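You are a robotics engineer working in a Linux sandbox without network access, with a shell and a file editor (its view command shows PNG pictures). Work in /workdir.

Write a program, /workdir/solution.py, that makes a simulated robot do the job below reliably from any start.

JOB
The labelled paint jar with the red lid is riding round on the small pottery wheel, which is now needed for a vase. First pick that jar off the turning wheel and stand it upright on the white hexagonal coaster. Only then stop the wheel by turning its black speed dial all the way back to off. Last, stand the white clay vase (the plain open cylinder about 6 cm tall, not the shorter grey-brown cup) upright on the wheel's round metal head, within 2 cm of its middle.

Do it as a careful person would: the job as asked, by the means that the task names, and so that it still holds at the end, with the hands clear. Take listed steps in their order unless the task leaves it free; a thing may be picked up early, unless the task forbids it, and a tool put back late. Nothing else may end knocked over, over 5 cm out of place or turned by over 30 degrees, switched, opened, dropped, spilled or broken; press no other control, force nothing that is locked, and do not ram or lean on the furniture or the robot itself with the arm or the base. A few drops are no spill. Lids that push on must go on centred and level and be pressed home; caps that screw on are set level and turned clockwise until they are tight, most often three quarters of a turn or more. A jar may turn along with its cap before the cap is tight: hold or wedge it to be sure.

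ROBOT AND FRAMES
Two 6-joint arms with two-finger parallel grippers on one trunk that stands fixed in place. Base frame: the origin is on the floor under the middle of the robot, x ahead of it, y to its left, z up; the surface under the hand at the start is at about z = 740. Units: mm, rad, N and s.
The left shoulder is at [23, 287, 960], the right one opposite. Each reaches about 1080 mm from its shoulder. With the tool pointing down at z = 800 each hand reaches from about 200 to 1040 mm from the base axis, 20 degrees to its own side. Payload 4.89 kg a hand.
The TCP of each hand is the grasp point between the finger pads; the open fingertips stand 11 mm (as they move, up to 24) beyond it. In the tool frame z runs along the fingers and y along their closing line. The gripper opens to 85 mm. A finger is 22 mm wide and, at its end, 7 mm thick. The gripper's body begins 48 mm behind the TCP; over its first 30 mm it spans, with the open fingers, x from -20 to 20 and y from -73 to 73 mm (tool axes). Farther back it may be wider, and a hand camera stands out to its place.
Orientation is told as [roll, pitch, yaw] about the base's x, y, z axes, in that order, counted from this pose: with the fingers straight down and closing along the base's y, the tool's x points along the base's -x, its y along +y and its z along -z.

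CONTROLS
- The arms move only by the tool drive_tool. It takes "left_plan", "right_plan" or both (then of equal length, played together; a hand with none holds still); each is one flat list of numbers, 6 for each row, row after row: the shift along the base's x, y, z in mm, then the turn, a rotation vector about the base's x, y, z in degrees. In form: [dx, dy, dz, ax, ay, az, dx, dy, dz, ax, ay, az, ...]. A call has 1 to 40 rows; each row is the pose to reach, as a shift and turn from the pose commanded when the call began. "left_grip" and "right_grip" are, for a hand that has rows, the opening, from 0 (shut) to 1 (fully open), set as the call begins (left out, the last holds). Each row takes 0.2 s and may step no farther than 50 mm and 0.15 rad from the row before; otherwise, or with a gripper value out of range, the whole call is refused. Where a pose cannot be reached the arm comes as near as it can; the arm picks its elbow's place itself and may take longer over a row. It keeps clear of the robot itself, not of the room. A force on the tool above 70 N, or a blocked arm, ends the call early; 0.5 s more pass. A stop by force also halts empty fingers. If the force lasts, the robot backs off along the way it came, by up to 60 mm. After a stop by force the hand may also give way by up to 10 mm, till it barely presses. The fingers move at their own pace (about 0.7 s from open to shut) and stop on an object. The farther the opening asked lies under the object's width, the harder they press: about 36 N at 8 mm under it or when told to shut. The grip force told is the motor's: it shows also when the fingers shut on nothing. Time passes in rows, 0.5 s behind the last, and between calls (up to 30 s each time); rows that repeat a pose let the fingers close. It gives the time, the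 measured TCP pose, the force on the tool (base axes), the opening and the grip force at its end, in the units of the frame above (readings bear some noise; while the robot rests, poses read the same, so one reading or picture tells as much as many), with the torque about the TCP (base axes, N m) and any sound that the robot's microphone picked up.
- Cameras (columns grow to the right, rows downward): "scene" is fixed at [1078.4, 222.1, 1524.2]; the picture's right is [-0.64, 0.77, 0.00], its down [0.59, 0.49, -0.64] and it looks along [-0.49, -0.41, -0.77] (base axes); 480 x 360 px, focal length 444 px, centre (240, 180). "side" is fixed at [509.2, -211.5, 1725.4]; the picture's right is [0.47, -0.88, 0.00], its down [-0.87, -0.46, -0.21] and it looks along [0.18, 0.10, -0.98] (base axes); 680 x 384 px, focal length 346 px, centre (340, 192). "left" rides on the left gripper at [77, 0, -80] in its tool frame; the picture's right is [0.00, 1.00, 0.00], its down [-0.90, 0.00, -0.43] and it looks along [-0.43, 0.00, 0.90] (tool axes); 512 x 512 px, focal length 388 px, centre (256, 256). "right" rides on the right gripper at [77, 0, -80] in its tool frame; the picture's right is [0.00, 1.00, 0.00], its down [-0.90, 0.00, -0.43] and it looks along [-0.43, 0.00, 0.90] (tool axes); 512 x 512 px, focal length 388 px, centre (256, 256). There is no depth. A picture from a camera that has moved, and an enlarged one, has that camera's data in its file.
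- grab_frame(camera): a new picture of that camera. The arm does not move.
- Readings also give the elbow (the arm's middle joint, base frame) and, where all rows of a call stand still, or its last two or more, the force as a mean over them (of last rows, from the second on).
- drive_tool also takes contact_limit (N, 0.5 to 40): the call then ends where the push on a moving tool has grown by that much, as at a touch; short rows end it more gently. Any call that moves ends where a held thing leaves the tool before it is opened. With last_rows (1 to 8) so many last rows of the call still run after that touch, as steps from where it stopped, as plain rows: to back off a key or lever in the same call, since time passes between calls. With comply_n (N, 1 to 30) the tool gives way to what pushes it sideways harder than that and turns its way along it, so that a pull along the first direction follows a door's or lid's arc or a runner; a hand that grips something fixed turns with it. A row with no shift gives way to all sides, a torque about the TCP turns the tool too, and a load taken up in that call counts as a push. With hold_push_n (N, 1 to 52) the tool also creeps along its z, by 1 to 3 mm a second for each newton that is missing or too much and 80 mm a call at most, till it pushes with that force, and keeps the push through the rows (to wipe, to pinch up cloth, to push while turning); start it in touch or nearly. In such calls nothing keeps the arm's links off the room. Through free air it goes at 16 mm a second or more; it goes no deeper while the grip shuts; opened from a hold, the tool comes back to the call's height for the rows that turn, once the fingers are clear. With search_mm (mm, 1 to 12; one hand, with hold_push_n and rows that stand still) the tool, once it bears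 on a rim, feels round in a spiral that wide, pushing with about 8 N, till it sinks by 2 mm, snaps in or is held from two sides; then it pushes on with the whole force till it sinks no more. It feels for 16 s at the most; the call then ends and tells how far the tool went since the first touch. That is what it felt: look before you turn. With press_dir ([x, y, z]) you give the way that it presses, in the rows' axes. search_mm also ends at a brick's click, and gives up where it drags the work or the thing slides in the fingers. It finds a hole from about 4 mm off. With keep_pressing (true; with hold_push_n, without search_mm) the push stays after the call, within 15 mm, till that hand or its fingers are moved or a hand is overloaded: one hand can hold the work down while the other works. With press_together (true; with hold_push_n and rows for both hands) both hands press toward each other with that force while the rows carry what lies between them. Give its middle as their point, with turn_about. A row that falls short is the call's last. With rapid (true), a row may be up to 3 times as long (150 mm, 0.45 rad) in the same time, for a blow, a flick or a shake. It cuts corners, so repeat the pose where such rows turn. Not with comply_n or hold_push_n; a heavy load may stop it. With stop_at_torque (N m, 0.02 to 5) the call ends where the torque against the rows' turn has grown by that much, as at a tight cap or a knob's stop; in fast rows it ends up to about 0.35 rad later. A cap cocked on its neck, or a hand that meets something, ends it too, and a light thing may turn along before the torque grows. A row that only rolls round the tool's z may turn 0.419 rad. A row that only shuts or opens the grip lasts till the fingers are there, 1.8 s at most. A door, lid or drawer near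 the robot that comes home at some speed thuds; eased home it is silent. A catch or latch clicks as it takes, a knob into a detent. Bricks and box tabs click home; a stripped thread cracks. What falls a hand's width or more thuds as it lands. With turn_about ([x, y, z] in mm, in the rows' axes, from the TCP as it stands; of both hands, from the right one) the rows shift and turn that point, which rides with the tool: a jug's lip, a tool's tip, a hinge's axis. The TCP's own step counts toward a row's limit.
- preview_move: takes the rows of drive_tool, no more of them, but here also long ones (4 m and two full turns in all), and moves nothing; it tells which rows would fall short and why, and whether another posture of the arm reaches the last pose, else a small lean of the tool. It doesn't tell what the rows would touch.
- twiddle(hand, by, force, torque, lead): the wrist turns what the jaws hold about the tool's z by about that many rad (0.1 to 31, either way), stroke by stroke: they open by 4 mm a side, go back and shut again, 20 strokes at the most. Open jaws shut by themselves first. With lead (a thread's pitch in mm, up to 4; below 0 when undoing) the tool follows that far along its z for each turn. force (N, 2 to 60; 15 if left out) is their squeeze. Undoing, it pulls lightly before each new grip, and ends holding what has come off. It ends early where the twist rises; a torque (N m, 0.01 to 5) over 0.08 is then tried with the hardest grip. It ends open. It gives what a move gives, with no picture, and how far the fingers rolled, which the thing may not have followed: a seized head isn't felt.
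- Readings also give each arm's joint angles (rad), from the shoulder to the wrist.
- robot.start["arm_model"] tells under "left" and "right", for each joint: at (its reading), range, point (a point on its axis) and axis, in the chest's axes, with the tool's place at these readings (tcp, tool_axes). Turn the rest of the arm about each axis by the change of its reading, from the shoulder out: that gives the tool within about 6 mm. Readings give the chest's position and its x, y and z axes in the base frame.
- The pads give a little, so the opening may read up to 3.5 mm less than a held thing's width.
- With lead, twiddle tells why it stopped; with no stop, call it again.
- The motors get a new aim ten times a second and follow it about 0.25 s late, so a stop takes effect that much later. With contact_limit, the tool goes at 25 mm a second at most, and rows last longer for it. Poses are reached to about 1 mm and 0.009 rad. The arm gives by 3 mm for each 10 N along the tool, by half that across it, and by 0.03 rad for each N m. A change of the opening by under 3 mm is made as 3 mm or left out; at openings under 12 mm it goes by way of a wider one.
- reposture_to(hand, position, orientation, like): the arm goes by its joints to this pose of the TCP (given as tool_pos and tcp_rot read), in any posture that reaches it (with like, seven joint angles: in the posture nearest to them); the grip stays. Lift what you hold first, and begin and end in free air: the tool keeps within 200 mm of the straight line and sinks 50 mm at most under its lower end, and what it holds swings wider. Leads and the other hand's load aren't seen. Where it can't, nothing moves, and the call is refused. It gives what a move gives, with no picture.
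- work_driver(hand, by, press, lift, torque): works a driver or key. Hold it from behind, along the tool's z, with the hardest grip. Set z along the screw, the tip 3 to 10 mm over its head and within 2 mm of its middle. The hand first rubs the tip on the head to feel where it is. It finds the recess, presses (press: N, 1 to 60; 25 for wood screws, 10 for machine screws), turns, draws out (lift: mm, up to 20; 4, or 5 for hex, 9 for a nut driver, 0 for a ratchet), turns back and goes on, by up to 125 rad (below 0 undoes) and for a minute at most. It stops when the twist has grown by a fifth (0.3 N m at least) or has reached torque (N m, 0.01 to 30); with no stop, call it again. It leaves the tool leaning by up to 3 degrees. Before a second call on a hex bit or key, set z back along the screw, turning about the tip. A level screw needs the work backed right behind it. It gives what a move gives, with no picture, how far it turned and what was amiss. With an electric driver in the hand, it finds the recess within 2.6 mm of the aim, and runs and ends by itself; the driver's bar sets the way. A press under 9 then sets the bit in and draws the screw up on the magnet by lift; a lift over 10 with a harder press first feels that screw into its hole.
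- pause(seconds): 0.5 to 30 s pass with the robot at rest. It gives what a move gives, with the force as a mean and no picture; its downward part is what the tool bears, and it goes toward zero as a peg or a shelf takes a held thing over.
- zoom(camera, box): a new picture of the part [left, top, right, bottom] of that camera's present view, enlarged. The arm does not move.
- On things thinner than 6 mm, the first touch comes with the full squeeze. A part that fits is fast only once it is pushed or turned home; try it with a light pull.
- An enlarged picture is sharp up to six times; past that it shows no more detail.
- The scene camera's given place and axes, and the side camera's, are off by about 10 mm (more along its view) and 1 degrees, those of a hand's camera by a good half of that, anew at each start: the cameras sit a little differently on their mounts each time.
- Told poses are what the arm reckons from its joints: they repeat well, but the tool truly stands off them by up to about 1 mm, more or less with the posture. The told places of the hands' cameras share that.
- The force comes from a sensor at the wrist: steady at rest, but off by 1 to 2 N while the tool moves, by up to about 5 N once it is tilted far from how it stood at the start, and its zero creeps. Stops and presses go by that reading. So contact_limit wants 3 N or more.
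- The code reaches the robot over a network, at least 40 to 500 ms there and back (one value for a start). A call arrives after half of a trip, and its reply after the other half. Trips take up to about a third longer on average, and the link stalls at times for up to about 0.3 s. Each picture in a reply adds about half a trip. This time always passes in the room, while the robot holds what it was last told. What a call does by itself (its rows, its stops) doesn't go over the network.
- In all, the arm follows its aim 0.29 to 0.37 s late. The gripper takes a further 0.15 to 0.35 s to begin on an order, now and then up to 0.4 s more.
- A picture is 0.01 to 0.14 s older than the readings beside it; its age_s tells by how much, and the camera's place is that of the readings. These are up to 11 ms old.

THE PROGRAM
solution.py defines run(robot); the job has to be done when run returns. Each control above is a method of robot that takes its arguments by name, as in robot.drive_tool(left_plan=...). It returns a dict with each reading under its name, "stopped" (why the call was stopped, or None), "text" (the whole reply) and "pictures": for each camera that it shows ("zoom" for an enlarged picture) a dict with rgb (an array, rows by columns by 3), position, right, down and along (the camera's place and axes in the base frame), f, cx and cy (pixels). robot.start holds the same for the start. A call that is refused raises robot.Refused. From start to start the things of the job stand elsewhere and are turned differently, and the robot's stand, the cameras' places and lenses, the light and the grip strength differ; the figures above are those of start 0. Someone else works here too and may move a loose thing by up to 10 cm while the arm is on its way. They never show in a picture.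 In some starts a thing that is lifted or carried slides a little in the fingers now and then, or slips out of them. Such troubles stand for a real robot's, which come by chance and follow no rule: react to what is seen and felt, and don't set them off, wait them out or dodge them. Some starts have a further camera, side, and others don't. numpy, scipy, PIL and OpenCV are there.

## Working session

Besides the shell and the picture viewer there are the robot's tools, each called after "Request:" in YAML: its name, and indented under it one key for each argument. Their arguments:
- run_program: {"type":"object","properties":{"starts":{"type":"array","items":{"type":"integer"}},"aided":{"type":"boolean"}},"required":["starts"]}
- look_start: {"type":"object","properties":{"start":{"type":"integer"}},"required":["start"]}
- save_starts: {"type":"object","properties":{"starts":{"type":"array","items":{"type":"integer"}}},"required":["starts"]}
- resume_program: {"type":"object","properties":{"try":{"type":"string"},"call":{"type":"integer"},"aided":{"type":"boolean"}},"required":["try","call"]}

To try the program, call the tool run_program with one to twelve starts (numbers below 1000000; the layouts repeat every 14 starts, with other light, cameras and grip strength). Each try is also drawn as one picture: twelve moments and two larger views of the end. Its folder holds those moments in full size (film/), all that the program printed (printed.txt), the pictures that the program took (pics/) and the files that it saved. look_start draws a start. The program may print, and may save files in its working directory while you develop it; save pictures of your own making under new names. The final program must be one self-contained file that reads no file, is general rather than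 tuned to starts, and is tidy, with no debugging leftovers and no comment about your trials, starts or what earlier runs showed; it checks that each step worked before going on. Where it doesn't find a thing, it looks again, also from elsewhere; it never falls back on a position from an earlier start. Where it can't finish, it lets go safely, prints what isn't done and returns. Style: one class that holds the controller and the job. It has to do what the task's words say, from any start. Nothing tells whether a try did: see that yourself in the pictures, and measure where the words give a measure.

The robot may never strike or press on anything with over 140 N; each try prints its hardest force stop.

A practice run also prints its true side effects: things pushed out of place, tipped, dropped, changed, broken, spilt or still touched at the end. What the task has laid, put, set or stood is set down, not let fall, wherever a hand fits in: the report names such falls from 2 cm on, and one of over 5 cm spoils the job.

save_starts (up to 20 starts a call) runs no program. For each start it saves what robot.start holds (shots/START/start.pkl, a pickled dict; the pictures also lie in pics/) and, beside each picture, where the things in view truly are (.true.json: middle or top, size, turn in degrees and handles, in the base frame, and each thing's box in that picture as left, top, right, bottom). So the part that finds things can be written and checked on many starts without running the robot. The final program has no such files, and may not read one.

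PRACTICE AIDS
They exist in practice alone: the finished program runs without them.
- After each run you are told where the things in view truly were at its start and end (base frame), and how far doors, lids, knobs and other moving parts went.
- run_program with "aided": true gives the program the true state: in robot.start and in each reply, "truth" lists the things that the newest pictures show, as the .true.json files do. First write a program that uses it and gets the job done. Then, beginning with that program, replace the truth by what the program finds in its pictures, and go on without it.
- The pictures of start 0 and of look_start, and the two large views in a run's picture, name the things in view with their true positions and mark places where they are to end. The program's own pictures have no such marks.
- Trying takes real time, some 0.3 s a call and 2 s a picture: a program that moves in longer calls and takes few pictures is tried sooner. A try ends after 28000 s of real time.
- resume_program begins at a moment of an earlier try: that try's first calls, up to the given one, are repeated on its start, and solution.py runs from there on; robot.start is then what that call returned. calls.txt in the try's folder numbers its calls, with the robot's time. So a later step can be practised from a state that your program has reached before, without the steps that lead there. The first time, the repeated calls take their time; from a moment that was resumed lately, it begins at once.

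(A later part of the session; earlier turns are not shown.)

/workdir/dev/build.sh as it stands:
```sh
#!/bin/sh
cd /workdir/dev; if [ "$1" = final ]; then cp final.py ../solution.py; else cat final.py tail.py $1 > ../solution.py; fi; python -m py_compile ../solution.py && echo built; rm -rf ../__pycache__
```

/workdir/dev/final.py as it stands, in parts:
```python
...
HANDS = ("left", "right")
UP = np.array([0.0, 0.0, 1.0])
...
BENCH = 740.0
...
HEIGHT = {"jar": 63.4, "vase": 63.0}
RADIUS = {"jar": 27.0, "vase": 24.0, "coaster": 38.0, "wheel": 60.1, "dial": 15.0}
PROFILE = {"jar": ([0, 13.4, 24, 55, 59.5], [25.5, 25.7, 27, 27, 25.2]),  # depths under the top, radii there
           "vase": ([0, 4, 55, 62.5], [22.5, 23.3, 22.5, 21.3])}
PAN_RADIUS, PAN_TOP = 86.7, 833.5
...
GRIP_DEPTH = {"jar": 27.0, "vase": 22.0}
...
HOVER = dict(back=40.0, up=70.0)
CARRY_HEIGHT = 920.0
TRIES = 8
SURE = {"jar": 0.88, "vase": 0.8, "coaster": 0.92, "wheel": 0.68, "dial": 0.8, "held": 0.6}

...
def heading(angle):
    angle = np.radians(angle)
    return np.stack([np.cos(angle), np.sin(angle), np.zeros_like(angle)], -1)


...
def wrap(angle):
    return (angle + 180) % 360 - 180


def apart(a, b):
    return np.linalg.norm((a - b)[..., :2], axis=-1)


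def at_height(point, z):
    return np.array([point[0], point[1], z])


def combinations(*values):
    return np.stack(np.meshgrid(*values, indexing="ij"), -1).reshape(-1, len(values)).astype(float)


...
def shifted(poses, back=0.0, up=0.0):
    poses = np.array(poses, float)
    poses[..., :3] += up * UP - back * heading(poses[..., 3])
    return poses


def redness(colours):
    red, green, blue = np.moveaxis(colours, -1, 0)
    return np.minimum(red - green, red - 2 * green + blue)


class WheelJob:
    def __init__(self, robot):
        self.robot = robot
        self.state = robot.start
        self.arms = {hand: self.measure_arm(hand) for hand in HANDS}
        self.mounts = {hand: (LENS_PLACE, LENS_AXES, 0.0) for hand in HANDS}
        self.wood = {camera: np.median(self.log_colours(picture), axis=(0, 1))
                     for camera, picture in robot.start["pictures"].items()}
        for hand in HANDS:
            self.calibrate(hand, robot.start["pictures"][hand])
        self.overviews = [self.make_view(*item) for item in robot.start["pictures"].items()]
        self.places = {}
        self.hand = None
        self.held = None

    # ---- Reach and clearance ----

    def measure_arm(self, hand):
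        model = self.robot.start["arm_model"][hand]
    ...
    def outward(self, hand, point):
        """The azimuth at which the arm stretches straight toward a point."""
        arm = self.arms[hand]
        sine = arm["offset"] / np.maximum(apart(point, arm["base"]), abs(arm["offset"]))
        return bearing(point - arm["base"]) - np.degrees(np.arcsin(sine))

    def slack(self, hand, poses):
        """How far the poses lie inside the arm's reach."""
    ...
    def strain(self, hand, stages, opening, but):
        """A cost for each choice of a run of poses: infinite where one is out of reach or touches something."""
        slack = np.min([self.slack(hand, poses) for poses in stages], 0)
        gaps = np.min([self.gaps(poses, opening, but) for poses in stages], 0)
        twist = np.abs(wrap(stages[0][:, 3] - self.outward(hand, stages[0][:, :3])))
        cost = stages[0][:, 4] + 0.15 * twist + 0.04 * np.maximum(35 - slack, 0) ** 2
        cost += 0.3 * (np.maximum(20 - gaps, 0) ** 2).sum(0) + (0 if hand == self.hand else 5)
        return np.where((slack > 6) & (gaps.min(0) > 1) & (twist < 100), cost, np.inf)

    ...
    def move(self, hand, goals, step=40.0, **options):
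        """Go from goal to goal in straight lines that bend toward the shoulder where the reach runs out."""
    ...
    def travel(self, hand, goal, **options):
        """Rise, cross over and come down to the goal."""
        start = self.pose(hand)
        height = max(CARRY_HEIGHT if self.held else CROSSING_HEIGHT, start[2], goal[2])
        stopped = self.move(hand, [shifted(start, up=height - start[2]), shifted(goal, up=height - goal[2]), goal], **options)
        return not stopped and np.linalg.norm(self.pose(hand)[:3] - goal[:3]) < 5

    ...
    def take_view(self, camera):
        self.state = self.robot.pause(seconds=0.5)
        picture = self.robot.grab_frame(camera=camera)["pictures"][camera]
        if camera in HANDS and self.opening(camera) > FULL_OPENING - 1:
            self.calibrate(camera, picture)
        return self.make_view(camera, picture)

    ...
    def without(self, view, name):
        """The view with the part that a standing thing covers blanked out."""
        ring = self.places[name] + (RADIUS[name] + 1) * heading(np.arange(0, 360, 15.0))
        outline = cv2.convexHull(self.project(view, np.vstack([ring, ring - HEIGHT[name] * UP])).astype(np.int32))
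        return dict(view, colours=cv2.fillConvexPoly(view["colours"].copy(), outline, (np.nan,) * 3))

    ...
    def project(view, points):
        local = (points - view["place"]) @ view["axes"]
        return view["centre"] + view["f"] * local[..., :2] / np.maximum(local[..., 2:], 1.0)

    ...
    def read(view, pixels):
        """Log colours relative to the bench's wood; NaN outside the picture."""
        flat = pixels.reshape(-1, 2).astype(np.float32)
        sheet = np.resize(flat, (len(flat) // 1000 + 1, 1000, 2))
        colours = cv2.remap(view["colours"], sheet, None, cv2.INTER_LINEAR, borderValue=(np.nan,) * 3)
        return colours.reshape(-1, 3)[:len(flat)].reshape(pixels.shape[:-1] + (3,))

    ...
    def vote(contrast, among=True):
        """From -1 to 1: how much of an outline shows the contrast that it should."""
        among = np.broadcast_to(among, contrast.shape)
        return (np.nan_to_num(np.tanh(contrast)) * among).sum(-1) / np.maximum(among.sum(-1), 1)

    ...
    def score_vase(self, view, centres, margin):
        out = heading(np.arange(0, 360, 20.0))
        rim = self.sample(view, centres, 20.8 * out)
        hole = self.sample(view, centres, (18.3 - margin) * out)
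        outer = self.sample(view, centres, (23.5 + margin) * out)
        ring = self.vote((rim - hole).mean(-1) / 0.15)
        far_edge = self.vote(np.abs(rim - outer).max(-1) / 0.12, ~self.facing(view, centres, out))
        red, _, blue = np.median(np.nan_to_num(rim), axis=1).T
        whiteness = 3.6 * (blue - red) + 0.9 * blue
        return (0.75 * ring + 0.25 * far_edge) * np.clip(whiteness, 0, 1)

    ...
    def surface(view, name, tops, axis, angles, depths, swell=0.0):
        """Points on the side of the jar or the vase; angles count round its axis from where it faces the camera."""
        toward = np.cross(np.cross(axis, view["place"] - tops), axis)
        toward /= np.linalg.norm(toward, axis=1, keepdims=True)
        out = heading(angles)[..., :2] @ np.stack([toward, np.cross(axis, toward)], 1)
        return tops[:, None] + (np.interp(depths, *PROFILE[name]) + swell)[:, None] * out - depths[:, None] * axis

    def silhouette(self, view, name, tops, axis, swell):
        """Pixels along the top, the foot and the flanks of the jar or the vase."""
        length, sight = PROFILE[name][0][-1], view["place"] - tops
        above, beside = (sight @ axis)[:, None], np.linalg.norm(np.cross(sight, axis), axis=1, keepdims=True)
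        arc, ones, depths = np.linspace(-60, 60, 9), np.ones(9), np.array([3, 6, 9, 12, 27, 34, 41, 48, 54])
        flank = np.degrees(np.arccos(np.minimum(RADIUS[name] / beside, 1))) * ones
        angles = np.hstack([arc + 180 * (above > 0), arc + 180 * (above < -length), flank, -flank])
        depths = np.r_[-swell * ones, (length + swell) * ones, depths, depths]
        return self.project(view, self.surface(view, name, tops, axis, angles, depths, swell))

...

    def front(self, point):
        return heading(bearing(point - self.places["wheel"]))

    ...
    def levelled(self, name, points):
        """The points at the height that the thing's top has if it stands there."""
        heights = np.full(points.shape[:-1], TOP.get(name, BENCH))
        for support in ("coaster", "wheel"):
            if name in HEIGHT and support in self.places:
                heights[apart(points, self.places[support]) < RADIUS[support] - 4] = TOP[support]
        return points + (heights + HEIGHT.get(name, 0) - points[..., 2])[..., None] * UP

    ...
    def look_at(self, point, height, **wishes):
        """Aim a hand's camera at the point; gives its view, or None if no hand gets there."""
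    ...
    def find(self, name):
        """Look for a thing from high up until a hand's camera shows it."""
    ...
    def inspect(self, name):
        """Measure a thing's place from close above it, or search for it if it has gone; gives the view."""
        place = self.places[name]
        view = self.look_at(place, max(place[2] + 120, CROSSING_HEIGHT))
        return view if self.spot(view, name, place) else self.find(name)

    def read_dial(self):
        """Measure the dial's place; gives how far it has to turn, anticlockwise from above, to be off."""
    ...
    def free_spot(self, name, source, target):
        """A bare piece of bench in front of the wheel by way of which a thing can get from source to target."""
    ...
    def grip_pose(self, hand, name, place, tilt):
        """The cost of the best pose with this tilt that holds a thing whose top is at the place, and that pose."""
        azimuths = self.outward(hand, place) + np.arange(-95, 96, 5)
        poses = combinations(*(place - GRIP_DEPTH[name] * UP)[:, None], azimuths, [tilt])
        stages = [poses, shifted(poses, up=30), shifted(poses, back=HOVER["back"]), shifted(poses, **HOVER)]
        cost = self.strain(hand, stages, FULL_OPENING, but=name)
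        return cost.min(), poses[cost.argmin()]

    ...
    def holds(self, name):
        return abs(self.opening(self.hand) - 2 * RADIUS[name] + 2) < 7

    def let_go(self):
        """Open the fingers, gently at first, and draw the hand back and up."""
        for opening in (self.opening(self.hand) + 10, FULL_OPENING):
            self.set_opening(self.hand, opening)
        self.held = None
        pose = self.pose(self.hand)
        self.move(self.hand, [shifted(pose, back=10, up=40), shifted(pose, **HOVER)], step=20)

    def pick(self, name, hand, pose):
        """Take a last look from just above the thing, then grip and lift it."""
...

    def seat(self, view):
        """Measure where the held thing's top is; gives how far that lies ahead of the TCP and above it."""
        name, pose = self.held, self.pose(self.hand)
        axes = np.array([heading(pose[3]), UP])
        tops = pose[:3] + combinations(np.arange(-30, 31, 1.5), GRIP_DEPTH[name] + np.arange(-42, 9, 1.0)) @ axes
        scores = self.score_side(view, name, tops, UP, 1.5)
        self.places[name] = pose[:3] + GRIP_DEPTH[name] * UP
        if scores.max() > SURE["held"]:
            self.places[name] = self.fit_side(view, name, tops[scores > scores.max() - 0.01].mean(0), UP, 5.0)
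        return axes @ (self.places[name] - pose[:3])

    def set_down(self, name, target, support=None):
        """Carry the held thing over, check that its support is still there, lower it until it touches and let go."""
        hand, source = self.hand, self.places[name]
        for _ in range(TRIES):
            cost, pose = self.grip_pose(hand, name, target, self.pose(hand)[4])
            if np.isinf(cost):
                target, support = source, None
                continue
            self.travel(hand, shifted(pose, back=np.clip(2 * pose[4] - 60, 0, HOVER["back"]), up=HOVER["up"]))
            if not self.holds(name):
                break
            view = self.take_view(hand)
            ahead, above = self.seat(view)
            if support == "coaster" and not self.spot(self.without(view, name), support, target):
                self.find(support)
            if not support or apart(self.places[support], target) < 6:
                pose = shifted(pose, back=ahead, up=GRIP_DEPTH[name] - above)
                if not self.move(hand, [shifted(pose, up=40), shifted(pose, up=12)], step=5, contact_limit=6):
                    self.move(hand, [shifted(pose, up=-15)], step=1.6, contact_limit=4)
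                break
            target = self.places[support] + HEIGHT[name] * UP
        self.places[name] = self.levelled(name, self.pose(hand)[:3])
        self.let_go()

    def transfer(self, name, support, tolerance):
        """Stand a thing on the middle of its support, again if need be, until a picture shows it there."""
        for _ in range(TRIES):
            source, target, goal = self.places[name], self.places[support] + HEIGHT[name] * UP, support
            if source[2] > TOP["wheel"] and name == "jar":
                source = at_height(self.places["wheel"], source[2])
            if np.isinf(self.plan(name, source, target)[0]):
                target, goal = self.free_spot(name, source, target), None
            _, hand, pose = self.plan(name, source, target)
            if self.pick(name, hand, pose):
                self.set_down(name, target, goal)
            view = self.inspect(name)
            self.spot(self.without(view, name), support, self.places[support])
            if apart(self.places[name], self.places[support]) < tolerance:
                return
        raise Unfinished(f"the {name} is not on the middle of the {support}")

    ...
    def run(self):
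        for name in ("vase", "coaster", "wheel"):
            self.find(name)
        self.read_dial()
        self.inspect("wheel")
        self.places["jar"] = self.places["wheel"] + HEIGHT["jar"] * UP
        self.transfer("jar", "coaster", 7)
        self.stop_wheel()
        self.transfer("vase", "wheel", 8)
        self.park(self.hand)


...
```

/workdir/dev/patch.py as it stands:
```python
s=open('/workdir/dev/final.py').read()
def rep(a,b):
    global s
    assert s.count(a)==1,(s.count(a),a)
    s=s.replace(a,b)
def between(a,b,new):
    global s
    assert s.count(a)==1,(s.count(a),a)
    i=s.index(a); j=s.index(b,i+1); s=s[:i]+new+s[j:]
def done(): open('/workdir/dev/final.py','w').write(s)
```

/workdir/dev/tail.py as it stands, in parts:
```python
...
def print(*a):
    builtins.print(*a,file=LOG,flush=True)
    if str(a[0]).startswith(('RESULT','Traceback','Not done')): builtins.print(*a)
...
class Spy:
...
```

```bash
cd /workdir/dev; python - <<'E'
from patch import *
rep('''PROFILE = {"jar": ([0, 13.4, 24, 55, 59.5], [25.5, 25.7, 27, 27, 25.2]),  # depths under the top, radii there
           "vase": ([0, 4, 55, 62.5], [22.5, 23.3, 22.5, 21.3])}''','''PROFILE = {"jar": ([0, 13.4, 24, 55, 59.5], [25.5, 25.7, 27, 27, 25.2]),  # depths under the top, radii there
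           "vase": ([0, 4, 55, 62.5], [22.5, 23.3, 22.5, 21.3])}''')
rep('CARRY_HEIGHT = 920.0','CARRY_HEIGHT = 925.0')
rep('"held": 0.6}','"held jar": 0.6, "lying": 0.7}')
rep('''        self.held = None

    # ---- Reach''','''        self.held = None
        self.astray = None
        self.lying = None

    # ---- Reach''')
rep('cost = stages[0][:, 4] + 0.15','cost = np.abs(stages[0][:, 4]) + 0.15')
between('    def silhouette(','    def front(','''    def ring(self, view, name, tops, axis, depth):
        """The colours across the near side of the jar or the vase, at one depth under its top."""
        points = self.surface(view, name, tops, axis, np.linspace(-50, 50, 7), np.full(7, depth))
        return self.read(view, self.project(view, points))

    def silhouette(self, view, name, tops, axis, swell):
        """The colours along the top, the foot and the flanks of the jar or the vase."""
        length, sight = PROFILE[name][0][-1], view["place"] - tops
        above, beside = (sight @ axis)[:, None], np.linalg.norm(np.cross(sight, axis), axis=1, keepdims=True)
        arc, ones, depths = np.linspace(-60, 60, 6), np.ones(6), np.array([3, 10, 27, 36, 45, 54])
        flank = np.degrees(np.arccos(np.minimum(RADIUS[name] / beside, 1))) * ones
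        angles = np.hstack([arc + 180 * (above > 0), arc + 180 * (above < -length), flank, -flank])
        depths = np.r_[-swell * ones, (length + swell) * ones, depths, depths]
        return self.read(view, self.project(view, self.surface(view, name, tops, axis, angles, depths, swell)))

    def score_held_jar(self, view, tops):
        lid, gap, collar, neck, foot, below = (redness(self.ring(view, "jar", tops, UP, depth))
                                               for depth in (11.6, 14, 16.3, 19.2, 56.3, 59.8))
        return self.vote(np.hstack([(lid - gap) / 0.3, (collar - np.maximum(gap, neck)) / 0.3, (foot - below) / 0.15]))

    def score_lying(self, view, name, tops, axis, margin):
        inner, outer = (self.silhouette(view, name, tops, axis, swell) for swell in (-margin, margin))
        if name == "vase":
            side = np.hstack([self.ring(view, name, tops, axis, depth) for depth in (6, 31, 56)])
            return self.vote((inner - outer)[..., 2] / 0.15) * whiteness(side)
        upper, lower, neck = (redness(self.ring(view, name, tops, axis, depth)) for depth in (3, 10, 21))
        lid = self.vote(np.hstack([upper, lower, np.minimum(upper, lower) - neck]) / 0.2)
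        return (lid + self.vote(np.abs(inner - outer).max(-1) / 0.2 - 0.3)) / 2

''')
rep('''        red, _, blue = np.median(np.nan_to_num(rim), axis=1).T
        whiteness = 3.6 * (blue - red) + 0.9 * blue
        return (0.75 * ring + 0.25 * far_edge) * np.clip(whiteness, 0, 1)''','''        return (0.75 * ring + 0.25 * far_edge) * whiteness(rim)''')
rep('''class WheelJob:''','''def whiteness(colours):
    red, _, blue = np.median(np.nan_to_num(colours), axis=1).T
    return np.clip(3.6 * (blue - red) + 0.9 * blue, 0, 1)


class WheelJob:''')
between('    def seat(','    def transfer(','''    def seat(self, view):
        """Measure where the held jar's top is; gives how far that lies ahead of the TCP and above it."""
        pose = self.pose(self.hand)
        axes = np.array([heading(pose[3]), UP])
        offsets = combinations(np.arange(-30, 31, 1.0), GRIP_DEPTH["jar"] + np.arange(-42, 9, 0.5))
        scores = self.score_held_jar(view, pose[:3] + offsets @ axes)
        seen = scores.max() > SURE["held jar"]
        offset = offsets[scores > scores.max() - 0.04].mean(0) if seen else np.array([0.0, GRIP_DEPTH["jar"]])
        self.places["jar"] = pose[:3] + offset @ axes
        return offset

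    def hover(self, name, target, near):
        """Bring the held thing over the target; gives the pose that stands it there, or None if out of reach."""
        cost, pose = self.grip_pose(self.hand, name, target, self.pose(self.hand)[4])
        if np.isinf(cost):
            return None
        if near:
            self.move(self.hand, [shifted(pose, up=30)], step=10)
        else:
            self.travel(self.hand, shifted(pose, up=70 if name == "jar" else 45))
        return pose

    def set_down(self, name, target):
        """Carry the held thing over, check that the coaster is still there, lower it until it touches and let go."""
        hand, source = self.hand, self.places[name]
        for _ in range(TRIES):
            near = np.linalg.norm(target - source) < 80
            pose = self.hover(name, target, near)
            if pose is None:
                target = source
                continue
            if name == "jar" and self.holds(name):
                view = self.take_view(hand)
                ahead, above = self.seat(view)
                pose = shifted(pose, back=ahead, up=GRIP_DEPTH[name] - above)
                if not near and apart(target, self.places["coaster"]) < 10:
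                    if not self.spot(self.without(view, name), "coaster", target):
                        self.find("coaster")
                    if apart(target, self.places["coaster"]) > 5:
                        target = self.places["coaster"] + HEIGHT[name] * UP
                        continue
            if self.holds(name) and not self.move(hand, [shifted(pose, up=25), shifted(pose, up=12)], step=5, contact_limit=6):
                self.move(hand, [shifted(pose, up=-45)], step=1.6, contact_limit=4)
            break
        if self.holds(name):
            self.astray = None
        self.places[name] = self.levelled(name, self.pose(hand)[:3])
        self.let_go()

''')
rep('''            source, target, goal = self.places[name], self.places[support] + HEIGHT[name] * UP, support''','''            source, target = self.places[name], self.places[support] + HEIGHT[name] * UP''')
rep('''                target, goal = self.free_spot(name, source, target), None''','''                target = self.free_spot(name, source, target)''')
rep('self.set_down(name, target, goal)','self.set_down(name, target)')
rep('"coaster", 7)','"coaster", 10)'); rep('"wheel", 8)','"wheel", 12)')
done()
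E
cat > exp22.py <<'E'

class Lay(Dev):
    def run(self):
        rng=np.random.default_rng(int(self.robot.start['left_tool_pos'][0]*10))
        for name in ("vase", "coaster", "wheel"): self.find(name)
        self.read_dial(); self.inspect("wheel"); self.places["jar"]=self.places["wheel"]+HEIGHT["jar"]*UP
        f=self.front(self.places['dial']); l=np.cross(UP,f); W=self.places['wheel']
        for name in ('jar','vase'):
            src=self.places[name]
            for _ in range(200):
                spot=at_height(W+rng.uniform(190,380)*f+rng.uniform(-170,150)*l,BENCH+RADIUS[name]+12)
                if min(apart(spot,self.places[o]) for o in ('vase','jar') if o!=name)>110 and apart(spot,self.places['coaster'])>60: break
            c,hand,pose=min([(*self.grip_pose(h,name,src,t),h) for h in HANDS for t in (45,50)],key=lambda c:c[0]),None,None
            if np.isinf(c[0]): continue
            hand,pose=c[2],c[1]
            if not self.pick(name,hand,pose): continue
            p=self.pose(hand); az=self.outward(hand,spot)+rng.uniform(-80,80)
            goal=np.r_[spot,az,p[4]-90]
            if self.slack(hand,goal[None])[0]<10: goal[3]=self.outward(hand,spot)+80
            self.travel(hand,np.r_[spot[:2],925,goal[3],p[4]]); self.move(hand,[np.r_[spot[:2],925,goal[3:]],shifted(goal,up=20)])
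            self.move(hand,[shifted(goal,up=-20)],step=2,contact_limit=4); self.let_go()
            self.places[name]=at_height(spot,803)
            for k in range(2):
                for kw in (dict(height=960),dict(height=1030),dict(height=930,least_slant=45)):
                    v=self.look_at(spot+np.r_[rng.uniform(-50,50,2),0]*(len(kw)==1),azimuth=wrap(goal[3]+180*k) if len(kw)>1 else None,**kw)
                    if v is not None: self.saved[v['id']]['lying']=(name,goal[3],dict(self.robot.truth))
def run(robot):
    j=Lay(Spy(robot))
    try: j.run()
    except Exception: print(traceback.format_exc())
    pickle.dump(j.saved,open('views.pkl','wb'))
E
./build.sh exp22.py
```

```text
built
```

Request:
run_program:
  starts: [14,16,18,19,24,25]
  aided: true

```text
start 14: the program ran to its end; ended at 184 s after 84 calls; force stops 0; side effects: dry vase tipped; red paint tipped; picture: runs/012_start14/film.png
truly, at the start (base frame, mm): red paint jar middle [991.0, -157.0, 872.0], turned -5.0 degrees; hexagonal clay coaster middle [541.0, -193.0, 743.0], turned -72.0 degrees; wheel speed dial middle [902.0, -81.0, 794.0], turned to 60.0 degrees (shut 0.0, open 120.0); dry clay vase middle [713.0, -84.0, 771.0], turned -99.0 degrees; top of the wheel head top [976.0, -155.0, 842.0], turned 5.0 degrees; lump of soft clay middle [498.0, -449.0, 766.0]; clay roller middle [555.0, -513.0, 765.0], turned -135.0 degrees; canvas board middle [513.0, -470.0, 746.0], turned -135.0 degrees; round clay coaster middle [584.0, -336.0, 743.0], turned -135.0 degrees; unpainted clay star middle [723.0, -335.0, 752.0], turned -135.0 degrees; water bowl middle [714.0, -523.0, 768.0], turned -135.0 degrees; wooden modelling spatula middle [635.0, -588.0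, 742.0], turned -45.0 degrees; damp clay tile middle [762.0, -161.0, 752.0], turned -135.0 degrees
truly, at the end (base frame, mm): red paint jar middle [756.0, 52.0, 767.0], turned 16.0 degrees; hexagonal clay coaster middle [541.0, -193.0, 743.0], turned -72.0 degrees; wheel speed dial middle [902.0, -81.0, 794.0], turned to 60.0 degrees (shut 0.0, open 120.0); dry clay vase middle [732.0, -81.0, 762.0], turned -37.0 degrees; top of the wheel head top [976.0, -155.0, 842.0], turned -171.0 degrees; red paint jar lid middle [749.0, 78.0, 766.0], turned 16.0 degrees; damp clay tile middle [767.0, -163.0, 752.0], turned -136.0 degrees; wheel head middle [976.0, -155.0, 838.0], turned to 68723.9 degrees (shut 0.0, open 180.0); kitchen scale tare button middle [968.0, 72.0, 759.0], slid to -0.0 (shut 0.0, open 2.0); mini pottery wheel middle [955.0, -134.0, 787.0], turned -135.0 degrees; damp clay cup middle [834.0, -219.0, 774.0], turned -136.0 degrees; ware board middle [745.0, -242.0, 744.0], turned -136.0 degrees; damp clay bowl middle [774.0, -279.0, 762.0], turned -136.0 degrees; lump of soft clay middle [498.0, -449.0, 766.0]; kitchen scale middle [1068.0, 50.0, 749.0], turned -135.0 degrees; clay roller middle [555.0, -513.0, 765.0], turned -135.0 degrees
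truly, parts that move: wheel speed dial turns from 0 (shut) to 120 (open) degrees: 60 at the start, 60 to 60 on the way, 60 at the end; wheel head turns from 0 (shut) to 180 (open) degrees: 6303.5 at the start, 6303.5 to 68723.9 on the way, 68723.9 at the end; water sprayer trigger turns from 0 (shut) to 20 (open) degrees: -0 at the start, -0 to -0 on the way, -0 at the end; kitchen scale tare button slides from 0 (shut) to 2 (open) mm: -0 at the start, -0 to -0 on the way, -0 at the end; heat dial turns from 0 (shut) to 120 (open) degrees: 0 at the start, 0 to 0 on the way, 0 at the end; power knob turns from 0 (shut) to 70 (open) degrees: 0 at the start, 0 to 0 on the way, 0 at the end; top drawer slides from 0 (shut) to 304 (open) mm: 0 at the start, 0 to 0 on the way, 0 at the end

start 16: the program ran to its end; ended at 190 s after 81 calls; force stops 0; side effects: dry vase tipped; red paint tipped; picture: runs/012_start16/film.png
truly, at the start (base frame, mm): red paint jar middle [685.0, 582.0, 872.0], turned 174.0 degrees; hexagonal clay coaster middle [324.0, 312.0, 743.0], turned -161.0 degrees; wheel speed dial middle [595.0, 580.0, 794.0], turned to 60.0 degrees (shut 0.0, open 120.0); dry clay vase middle [489.0, 608.0, 771.0], turned -36.0 degrees; top of the wheel head top [700.0, 580.0, 842.0], turned -176.0 degrees; lump of soft clay middle [570.0, 34.0, 766.0]; red paint jar lid middle [685.0, 582.0, 899.0], turned 174.0 degrees; canvas board middle [595.0, 30.0, 746.0], turned -90.0 degrees; round clay coaster middle [550.0, 175.0, 743.0], turned -90.0 degrees; clay roller middle [655.0, 30.0, 765.0], turned -90.0 degrees; wheel head middle [700.0, 580.0, 838.0], turned to 2793.5 degrees (shut 0.0, open 180.0); damp clay tile middle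 [553.0, 425.0, 752.0], turned -90.0 degrees; kitchen scale tare button middle [534.0, 735.0, 759.0], slid to -0.0 (shut 0.0, open 2.0); mini pottery wheel middle [671.0, 580.0, 787.0], turned -90.0 degrees; damp clay cup middle [640.0, 435.0, 774.0], turned -90.0 degrees; unpainted clay star middle [648.0, 274.0, 752.0], turned -90.0 degrees
truly, at the end (base frame, mm): red paint jar middle [369.0, 467.0, 767.0], turned -7.0 degrees; hexagonal clay coaster middle [324.0, 312.0, 743.0], turned -161.0 degrees; wheel speed dial middle [595.0, 580.0, 794.0], turned to 60.0 degrees (shut 0.0, open 120.0); dry clay vase middle [413.0, 624.0, 763.0], turned -93.0 degrees; top of the wheel head top [700.0, 580.0, 842.0], turned 61.0 degrees; red paint jar lid middle [373.0, 494.0, 766.0], turned -7.0 degrees; wheel head middle [700.0, 580.0, 838.0], turned to 71071.1 degrees (shut 0.0, open 180.0); kitchen scale tare button middle [534.0, 735.0, 759.0], slid to -0.0 (shut 0.0, open 2.0); mini pottery wheel middle [671.0, 580.0, 787.0], turned -90.0 degrees; damp clay tile middle [553.0, 425.0, 752.0], turned -90.0 degrees; damp clay cup middle [640.0, 435.0, 774.0], turned -90.0 degrees; kitchen scale middle [620.0, 790.0, 749.0], turned -90.0 degrees; ware board middle [595.0, 355.0, 744.0], turned -90.0 degrees; damp clay bowl middle [642.0, 350.0, 762.0], turned -90.0 degrees; water sprayer trigger middle [819.0, 415.0, 920.0], turned to -0.0 degrees (shut 0.0, open 20.0); unpainted clay star middle [648.0, 274.0, 752.0], turned -90.0 degrees
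truly, parts that move: wheel speed dial turns from 0 (shut) to 120 (open) degrees: 60 at the start, 60 to 60 on the way, 60 at the end; wheel head turns from 0 (shut) to 180 (open) degrees: 2793.5 at the start, 2793.5 to 71071.1 on the way, 71071.1 at the end; kitchen scale tare button slides from 0 (shut) to 2 (open) mm: -0 at the start, -0 to -0 on the way, -0 at the end; water sprayer trigger turns from 0 (shut) to 20 (open) degrees: -0 at the start, -0 to -0 on the way, -0 at the end; heat dial turns from 0 (shut) to 120 (open) degrees: 0 at the start, 0 to 0 on the way, 0 at the end

start 18: the program ran to its end; ended at 171 s after 83 calls; force stops 0; side effects: dry vase tipped; picture: runs/012_start18/film.png
truly, at the start (base frame, mm): red paint jar middle [986.0, -73.0, 872.0], turned 49.0 degrees; hexagonal clay coaster middle [761.0, 221.0, 743.0], turned -162.0 degrees; wheel speed dial middle [902.0, -11.0, 794.0], turned to 60.0 degrees (shut 0.0, open 120.0); dry clay vase middle [703.0, 82.0, 771.0], turned -149.0 degrees; top of the wheel head top [976.0, -85.0, 842.0], turned 59.0 degrees; round clay coaster middle [583.0, -266.0, 743.0], turned -135.0 degrees; lump of soft clay middle [498.0, -379.0, 766.0]; unpainted clay star middle [723.0, -264.0, 752.0], turned -135.0 degrees; ware board middle [742.0, -170.0, 744.0], turned -135.0 degrees; damp clay bowl middle [772.0, -206.0, 762.0], turned -135.0 degrees; damp clay tile middle [762.0, -90.0, 752.0], turned -135.0 degrees; canvas board middle [513.0, -400.0, 746.0], turned -135.0 degrees; clay roller middle [555.0, -442.0, 765.0], turned -135.0 degrees; damp clay cup middle [831.0, -145.0, 774.0], turned -135.0 degrees
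truly, at the end (base frame, mm): red paint jar middle [761.0, 57.0, 770.0], turned 15.0 degrees; hexagonal clay coaster middle [761.0, 221.0, 743.0], turned -162.0 degrees; wheel speed dial middle [902.0, -11.0, 794.0], turned to 60.0 degrees (shut 0.0, open 120.0); dry clay vase middle [740.0, 63.0, 826.0], turned -70.0 degrees; top of the wheel head top [976.0, -85.0, 842.0], turned -167.0 degrees; red paint jar lid middle [761.0, 57.0, 797.0], turned 15.0 degrees; kitchen scale tare button middle [968.0, 142.0, 759.0], slid to -0.0 (shut 0.0, open 2.0); damp clay tile middle [762.0, -90.0, 752.0], turned -135.0 degrees; mini pottery wheel middle [955.0, -64.0, 787.0], turned -135.0 degrees; wheel head middle [976.0, -85.0, 838.0], turned to 64407.5 degrees (shut 0.0, open 180.0); damp clay cup middle [831.0, -145.0, 774.0], turned -135.0 degrees; kitchen scale middle [1068.0, 120.0, 749.0], turned -135.0 degrees; lump of soft clay middle [498.0, -379.0, 766.0]; clay roller middle [555.0, -442.0, 765.0], turned -135.0 degrees; canvas board middle [513.0, -400.0, 746.0], turned -135.0 degrees; ware board middle [742.0, -170.0, 744.0], turned -135.0 degrees
truly, parts that move: wheel speed dial turns from 0 (shut) to 120 (open) degrees: 60 at the start, 60 to 60 on the way, 60 at the end; wheel head turns from 0 (shut) to 180 (open) degrees: 5831.9 at the start, 5831.9 to 64407.5 on the way, 64407.5 at the end; kitchen scale tare button slides from 0 (shut) to 2 (open) mm: -0 at the start, -0 to -0 on the way, -0 at the end; water sprayer trigger turns from 0 (shut) to 20 (open) degrees: -0 at the start, -0 to -0 on the way, -0 at the end; heat dial turns from 0 (shut) to 120 (open) degrees: 0 at the start, 0 to 0 on the way, 0 at the end; power knob turns from 0 (shut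) to 70 (open) degrees: 0 at the start, 0 to 0 on the way, 0 at the end

start 19: the program ran to its end; ended at 179 s after 81 calls; force stops 0; side effects: dry vase tipped; red paint tipped; picture: runs/012_start19/film.png
truly, at the start (base frame, mm): red paint jar middle [742.0, 593.0, 872.0], turned 123.0 degrees; hexagonal clay coaster middle [370.0, 382.0, 743.0], turned 152.0 degrees; wheel speed dial middle [645.0, 580.0, 794.0], turned to 60.0 degrees (shut 0.0, open 120.0); dry clay vase middle [319.0, 619.0, 771.0], turned -59.0 degrees; top of the wheel head top [750.0, 580.0, 842.0], turned 133.0 degrees; lump of soft clay middle [620.0, 34.0, 766.0]; canvas board middle [645.0, 30.0, 746.0], turned -90.0 degrees; clay roller middle [705.0, 30.0, 765.0], turned -90.0 degrees; round clay coaster middle [600.0, 175.0, 743.0], turned -90.0 degrees; damp clay tile middle [603.0, 425.0, 752.0], turned -90.0 degrees; red paint jar lid middle [742.0, 593.0, 899.0], turned 123.0 degrees; wooden modelling spatula middle [815.0, 33.0, 742.0], turned 0.0 degrees; water bowl middle [825.0, 135.0, 768.0], turned -90.0 degrees; kitchen scale tare button middle [584.0, 735.0, 759.0], slid to -0.0 (shut 0.0, open 2.0); care card middle [815.0, -60.0, 740.0], its own corners [[749.0, -94.0, 740.0], [876.0, -103.0, 740.0], [881.0, -27.0, 740.0], [754.0, -18.0, 740.0]], 100% lying open; unpainted clay star middle [698.0, 274.0, 752.0], turned -90.0 degrees
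truly, at the end (base frame, mm): red paint jar middle [515.0, 597.0, 767.0], turned -8.0 degrees; hexagonal clay coaster middle [370.0, 382.0, 743.0], turned 152.0 degrees; wheel speed dial middle [645.0, 580.0, 794.0], turned to 60.0 degrees (shut 0.0, open 120.0); dry clay vase middle [398.0, 583.0, 762.0], turned -134.0 degrees; top of the wheel head top [750.0, 580.0, 842.0], turned 144.0 degrees; red paint jar lid middle [523.0, 622.0, 766.0], turned -8.0 degrees; damp clay tile middle [603.0, 425.0, 752.0], turned -90.0 degrees; damp clay cup middle [690.0, 435.0, 774.0], turned -90.0 degrees; kitchen scale tare button middle [584.0, 735.0, 759.0], slid to -0.0 (shut 0.0, open 2.0); ware board middle [645.0, 355.0, 744.0], turned -90.0 degrees; wheel head middle [750.0, 580.0, 838.0], turned to 67193.9 degrees (shut 0.0, open 180.0); mini pottery wheel middle [721.0, 580.0, 787.0], turned -90.0 degrees; damp clay bowl middle [692.0, 350.0, 762.0], turned -90.0 degrees; unpainted clay star middle [698.0, 274.0, 752.0], turned -90.0 degrees; kitchen scale middle [670.0, 790.0, 749.0], turned -90.0 degrees; round clay coaster middle [600.0, 175.0, 743.0], turned -90.0 degrees
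truly, parts that move: wheel speed dial turns from 0 (shut) to 120 (open) degrees: 60 at the start, 60 to 60 on the way, 60 at the end; kitchen scale tare button slides from 0 (shut) to 2 (open) mm: -0 at the start, -0 to -0 on the way, -0 at the end; wheel head turns from 0 (shut) to 180 (open) degrees: 5295.5 at the start, 5295.5 to 67193.9 on the way, 67193.9 at the end; water sprayer trigger turns from 0 (shut) to 20 (open) degrees: -0 at the start, -0 to -0 on the way, -0 at the end; heat dial turns from 0 (shut) to 120 (open) degrees: 0 at the start, 0 to 0 on the way, 0 at the end; power knob turns from 0 (shut) to 70 (open) degrees: 0 at the start, 0 to 0 on the way, 0 at the end

start 24: the program ran to its end; ended at 206 s after 85 calls; force stops 0; side effects: dry vase tipped; red paint tipped; picture: runs/012_start24/film.png
truly, at the start (base frame, mm): red paint jar middle [990.0, -79.0, 872.0], turned 24.0 degrees; hexagonal clay coaster middle [637.0, -9.0, 743.0], turned 115.0 degrees; wheel speed dial middle [902.0, -10.0, 794.0], turned to 60.0 degrees (shut 0.0, open 120.0); dry clay vase middle [784.0, 63.0, 771.0], turned 11.0 degrees; top of the wheel head top [976.0, -85.0, 842.0], turned 34.0 degrees; lump of soft clay middle [498.0, -378.0, 766.0]; round clay coaster middle [583.0, -265.0, 743.0], turned -135.0 degrees; clay roller middle [555.0, -442.0, 765.0], turned -135.0 degrees; canvas board middle [513.0, -399.0, 746.0], turned -135.0 degrees; unpainted clay star middle [723.0, -264.0, 752.0], turned -135.0 degrees; water bowl middle [714.0, -452.0, 768.0], turned -135.0 degrees; damp clay bowl middle [772.0, -206.0, 762.0], turned -135.0 degrees; water jug middle [856.0, -368.0, 812.0], turned 115.0 degrees; ware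 board middle [742.0, -170.0, 744.0], turned -135.0 degrees; water sprayer trigger middle [944.0, -286.0, 920.0], turned to -0.0 degrees (shut 0.0, open 20.0); wooden modelling spatula middle [635.0, -517.0, 742.0], turned -45.0 degrees
truly, at the end (base frame, mm): red paint jar middle [667.0, 165.0, 767.0], turned -157.0 degrees; hexagonal clay coaster middle [637.0, -9.0, 743.0], turned 115.0 degrees; wheel speed dial middle [902.0, -10.0, 794.0], turned to 60.0 degrees (shut 0.0, open 120.0); dry clay vase middle [729.0, -27.0, 763.0], turned -34.0 degrees; top of the wheel head top [976.0, -85.0, 842.0], turned -92.0 degrees; damp clay tile middle [763.0, -90.0, 752.0], turned -135.0 degrees; wheel head middle [976.0, -85.0, 838.0], turned to 76723.1 degrees (shut 0.0, open 180.0); damp clay cup middle [831.0, -144.0, 774.0], turned -135.0 degrees; red paint jar lid middle [656.0, 190.0, 765.0], turned -157.0 degrees; mini pottery wheel middle [955.0, -64.0, 787.0], turned -135.0 degrees; ware board middle [743.0, -170.0, 744.0], turned -135.0 degrees; damp clay bowl middle [772.0, -206.0, 762.0], turned -135.0 degrees; kitchen scale middle [1068.0, 120.0, 749.0], turned -135.0 degrees; lump of soft clay middle [498.0, -378.0, 766.0]; clay roller middle [555.0, -442.0, 765.0], turned -135.0 degrees; unpainted clay star middle [723.0, -264.0, 752.0], turned -135.0 degrees
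truly, parts that move: wheel speed dial turns from 0 (shut) to 120 (open) degrees: 60 at the start, 60 to 60 on the way, 60 at the end; water sprayer trigger turns from 0 (shut) to 20 (open) degrees: -0 at the start, -0 to -0 on the way, -0 at the end; wheel head turns from 0 (shut) to 180 (open) degrees: 6047.9 at the start, 6047.9 to 76723.1 on the way, 76723.1 at the end; kitchen scale tare button slides from 0 (shut) to 2 (open) mm: -0 at the start, -0 to -0 on the way, -0 at the end

start 25: the program ran to its end; ended at 156 s after 63 calls; force stops 0; side effects: dry vase tipped; red paint tipped; red paint was dropped, not set down; picture: runs/012_start25/film.png
truly, at the start (base frame, mm): red paint jar middle [991.0, -79.0, 872.0], turned 21.0 degrees; hexagonal clay coaster middle [508.0, -68.0, 743.0], turned -90.0 degrees; wheel speed dial middle [902.0, -10.0, 794.0], turned to 60.0 degrees (shut 0.0, open 120.0); dry clay vase middle [617.0, 164.0, 771.0], turned 90.0 degrees; top of the wheel head top [976.0, -85.0, 842.0], turned 31.0 degrees; round clay coaster middle [583.0, -265.0, 743.0], turned -135.0 degrees; unpainted clay star middle [723.0, -264.0, 752.0], turned -135.0 degrees; lump of soft clay middle [498.0, -378.0, 766.0]; damp clay bowl middle [772.0, -206.0, 762.0], turned -135.0 degrees; ware board middle [742.0, -170.0, 744.0], turned -135.0 degrees; clay roller middle [555.0, -442.0, 765.0], turned -135.0 degrees; canvas board middle [513.0, -399.0, 746.0], turned -135.0 degrees; water bowl middle [714.0, -452.0, 768.0], turned -135.0 degrees; water sprayer trigger middle [944.0, -286.0, 920.0], turned to -0.0 degrees (shut 0.0, open 20.0); damp clay tile middle [762.0, -90.0, 752.0], turned -135.0 degrees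; damp clay cup middle [831.0, -144.0, 774.0], turned -135.0 degrees
truly, at the end (base frame, mm): red paint jar middle [991.0, 56.0, 779.0], turned -19.0 degrees; hexagonal clay coaster middle [508.0, -68.0, 743.0], turned -90.0 degrees; wheel speed dial middle [902.0, -10.0, 794.0], turned to 60.0 degrees (shut 0.0, open 120.0); dry clay vase middle [760.0, 46.0, 763.0], turned -167.0 degrees; top of the wheel head top [976.0, -85.0, 842.0], turned 85.0 degrees; kitchen scale tare button middle [968.0, 142.0, 759.0], slid to -0.0 (shut 0.0, open 2.0); red paint jar lid middle [1006.0, 75.0, 789.0], turned -19.0 degrees; kitchen scale middle [1068.0, 120.0, 749.0], turned -135.0 degrees; wheel head middle [976.0, -85.0, 838.0], turned to 58899.5 degrees (shut 0.0, open 180.0); mini pottery wheel middle [955.0, -64.0, 787.0], turned -135.0 degrees; lump of soft clay middle [498.0, -378.0, 766.0]; clay roller middle [555.0, -442.0, 765.0], turned -135.0 degrees; canvas board middle [513.0, -399.0, 746.0], turned -135.0 degrees; damp clay tile middle [762.0, -90.0, 752.0], turned -135.0 degrees; pink sponge middle [484.0, -647.0, 756.0]; damp clay cup middle [831.0, -144.0, 774.0], turned -135.0 degrees
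truly, parts that move: wheel speed dial turns from 0 (shut) to 120 (open) degrees: 60 at the start, 60 to 60 on the way, 60 at the end; water sprayer trigger turns from 0 (shut) to 20 (open) degrees: -0 at the start, -0 to -0 on the way, -0 at the end; wheel head turns from 0 (shut) to 180 (open) degrees: 11588.3 at the start, 11588.3 to 58899.5 on the way, 58899.5 at the end; kitchen scale tare button slides from 0 (shut) to 2 (open) mm: -0 at the start, -0 to -0 on the way, -0 at the end; power knob turns from 0 (shut) to 70 (open) degrees: 0 at the start, 0 to 0 on the way, 0 at the end; heat dial turns from 0 (shut) to 120 (open) degrees: 0 at the start, 0 to 0 on the way, 0 at the end
```

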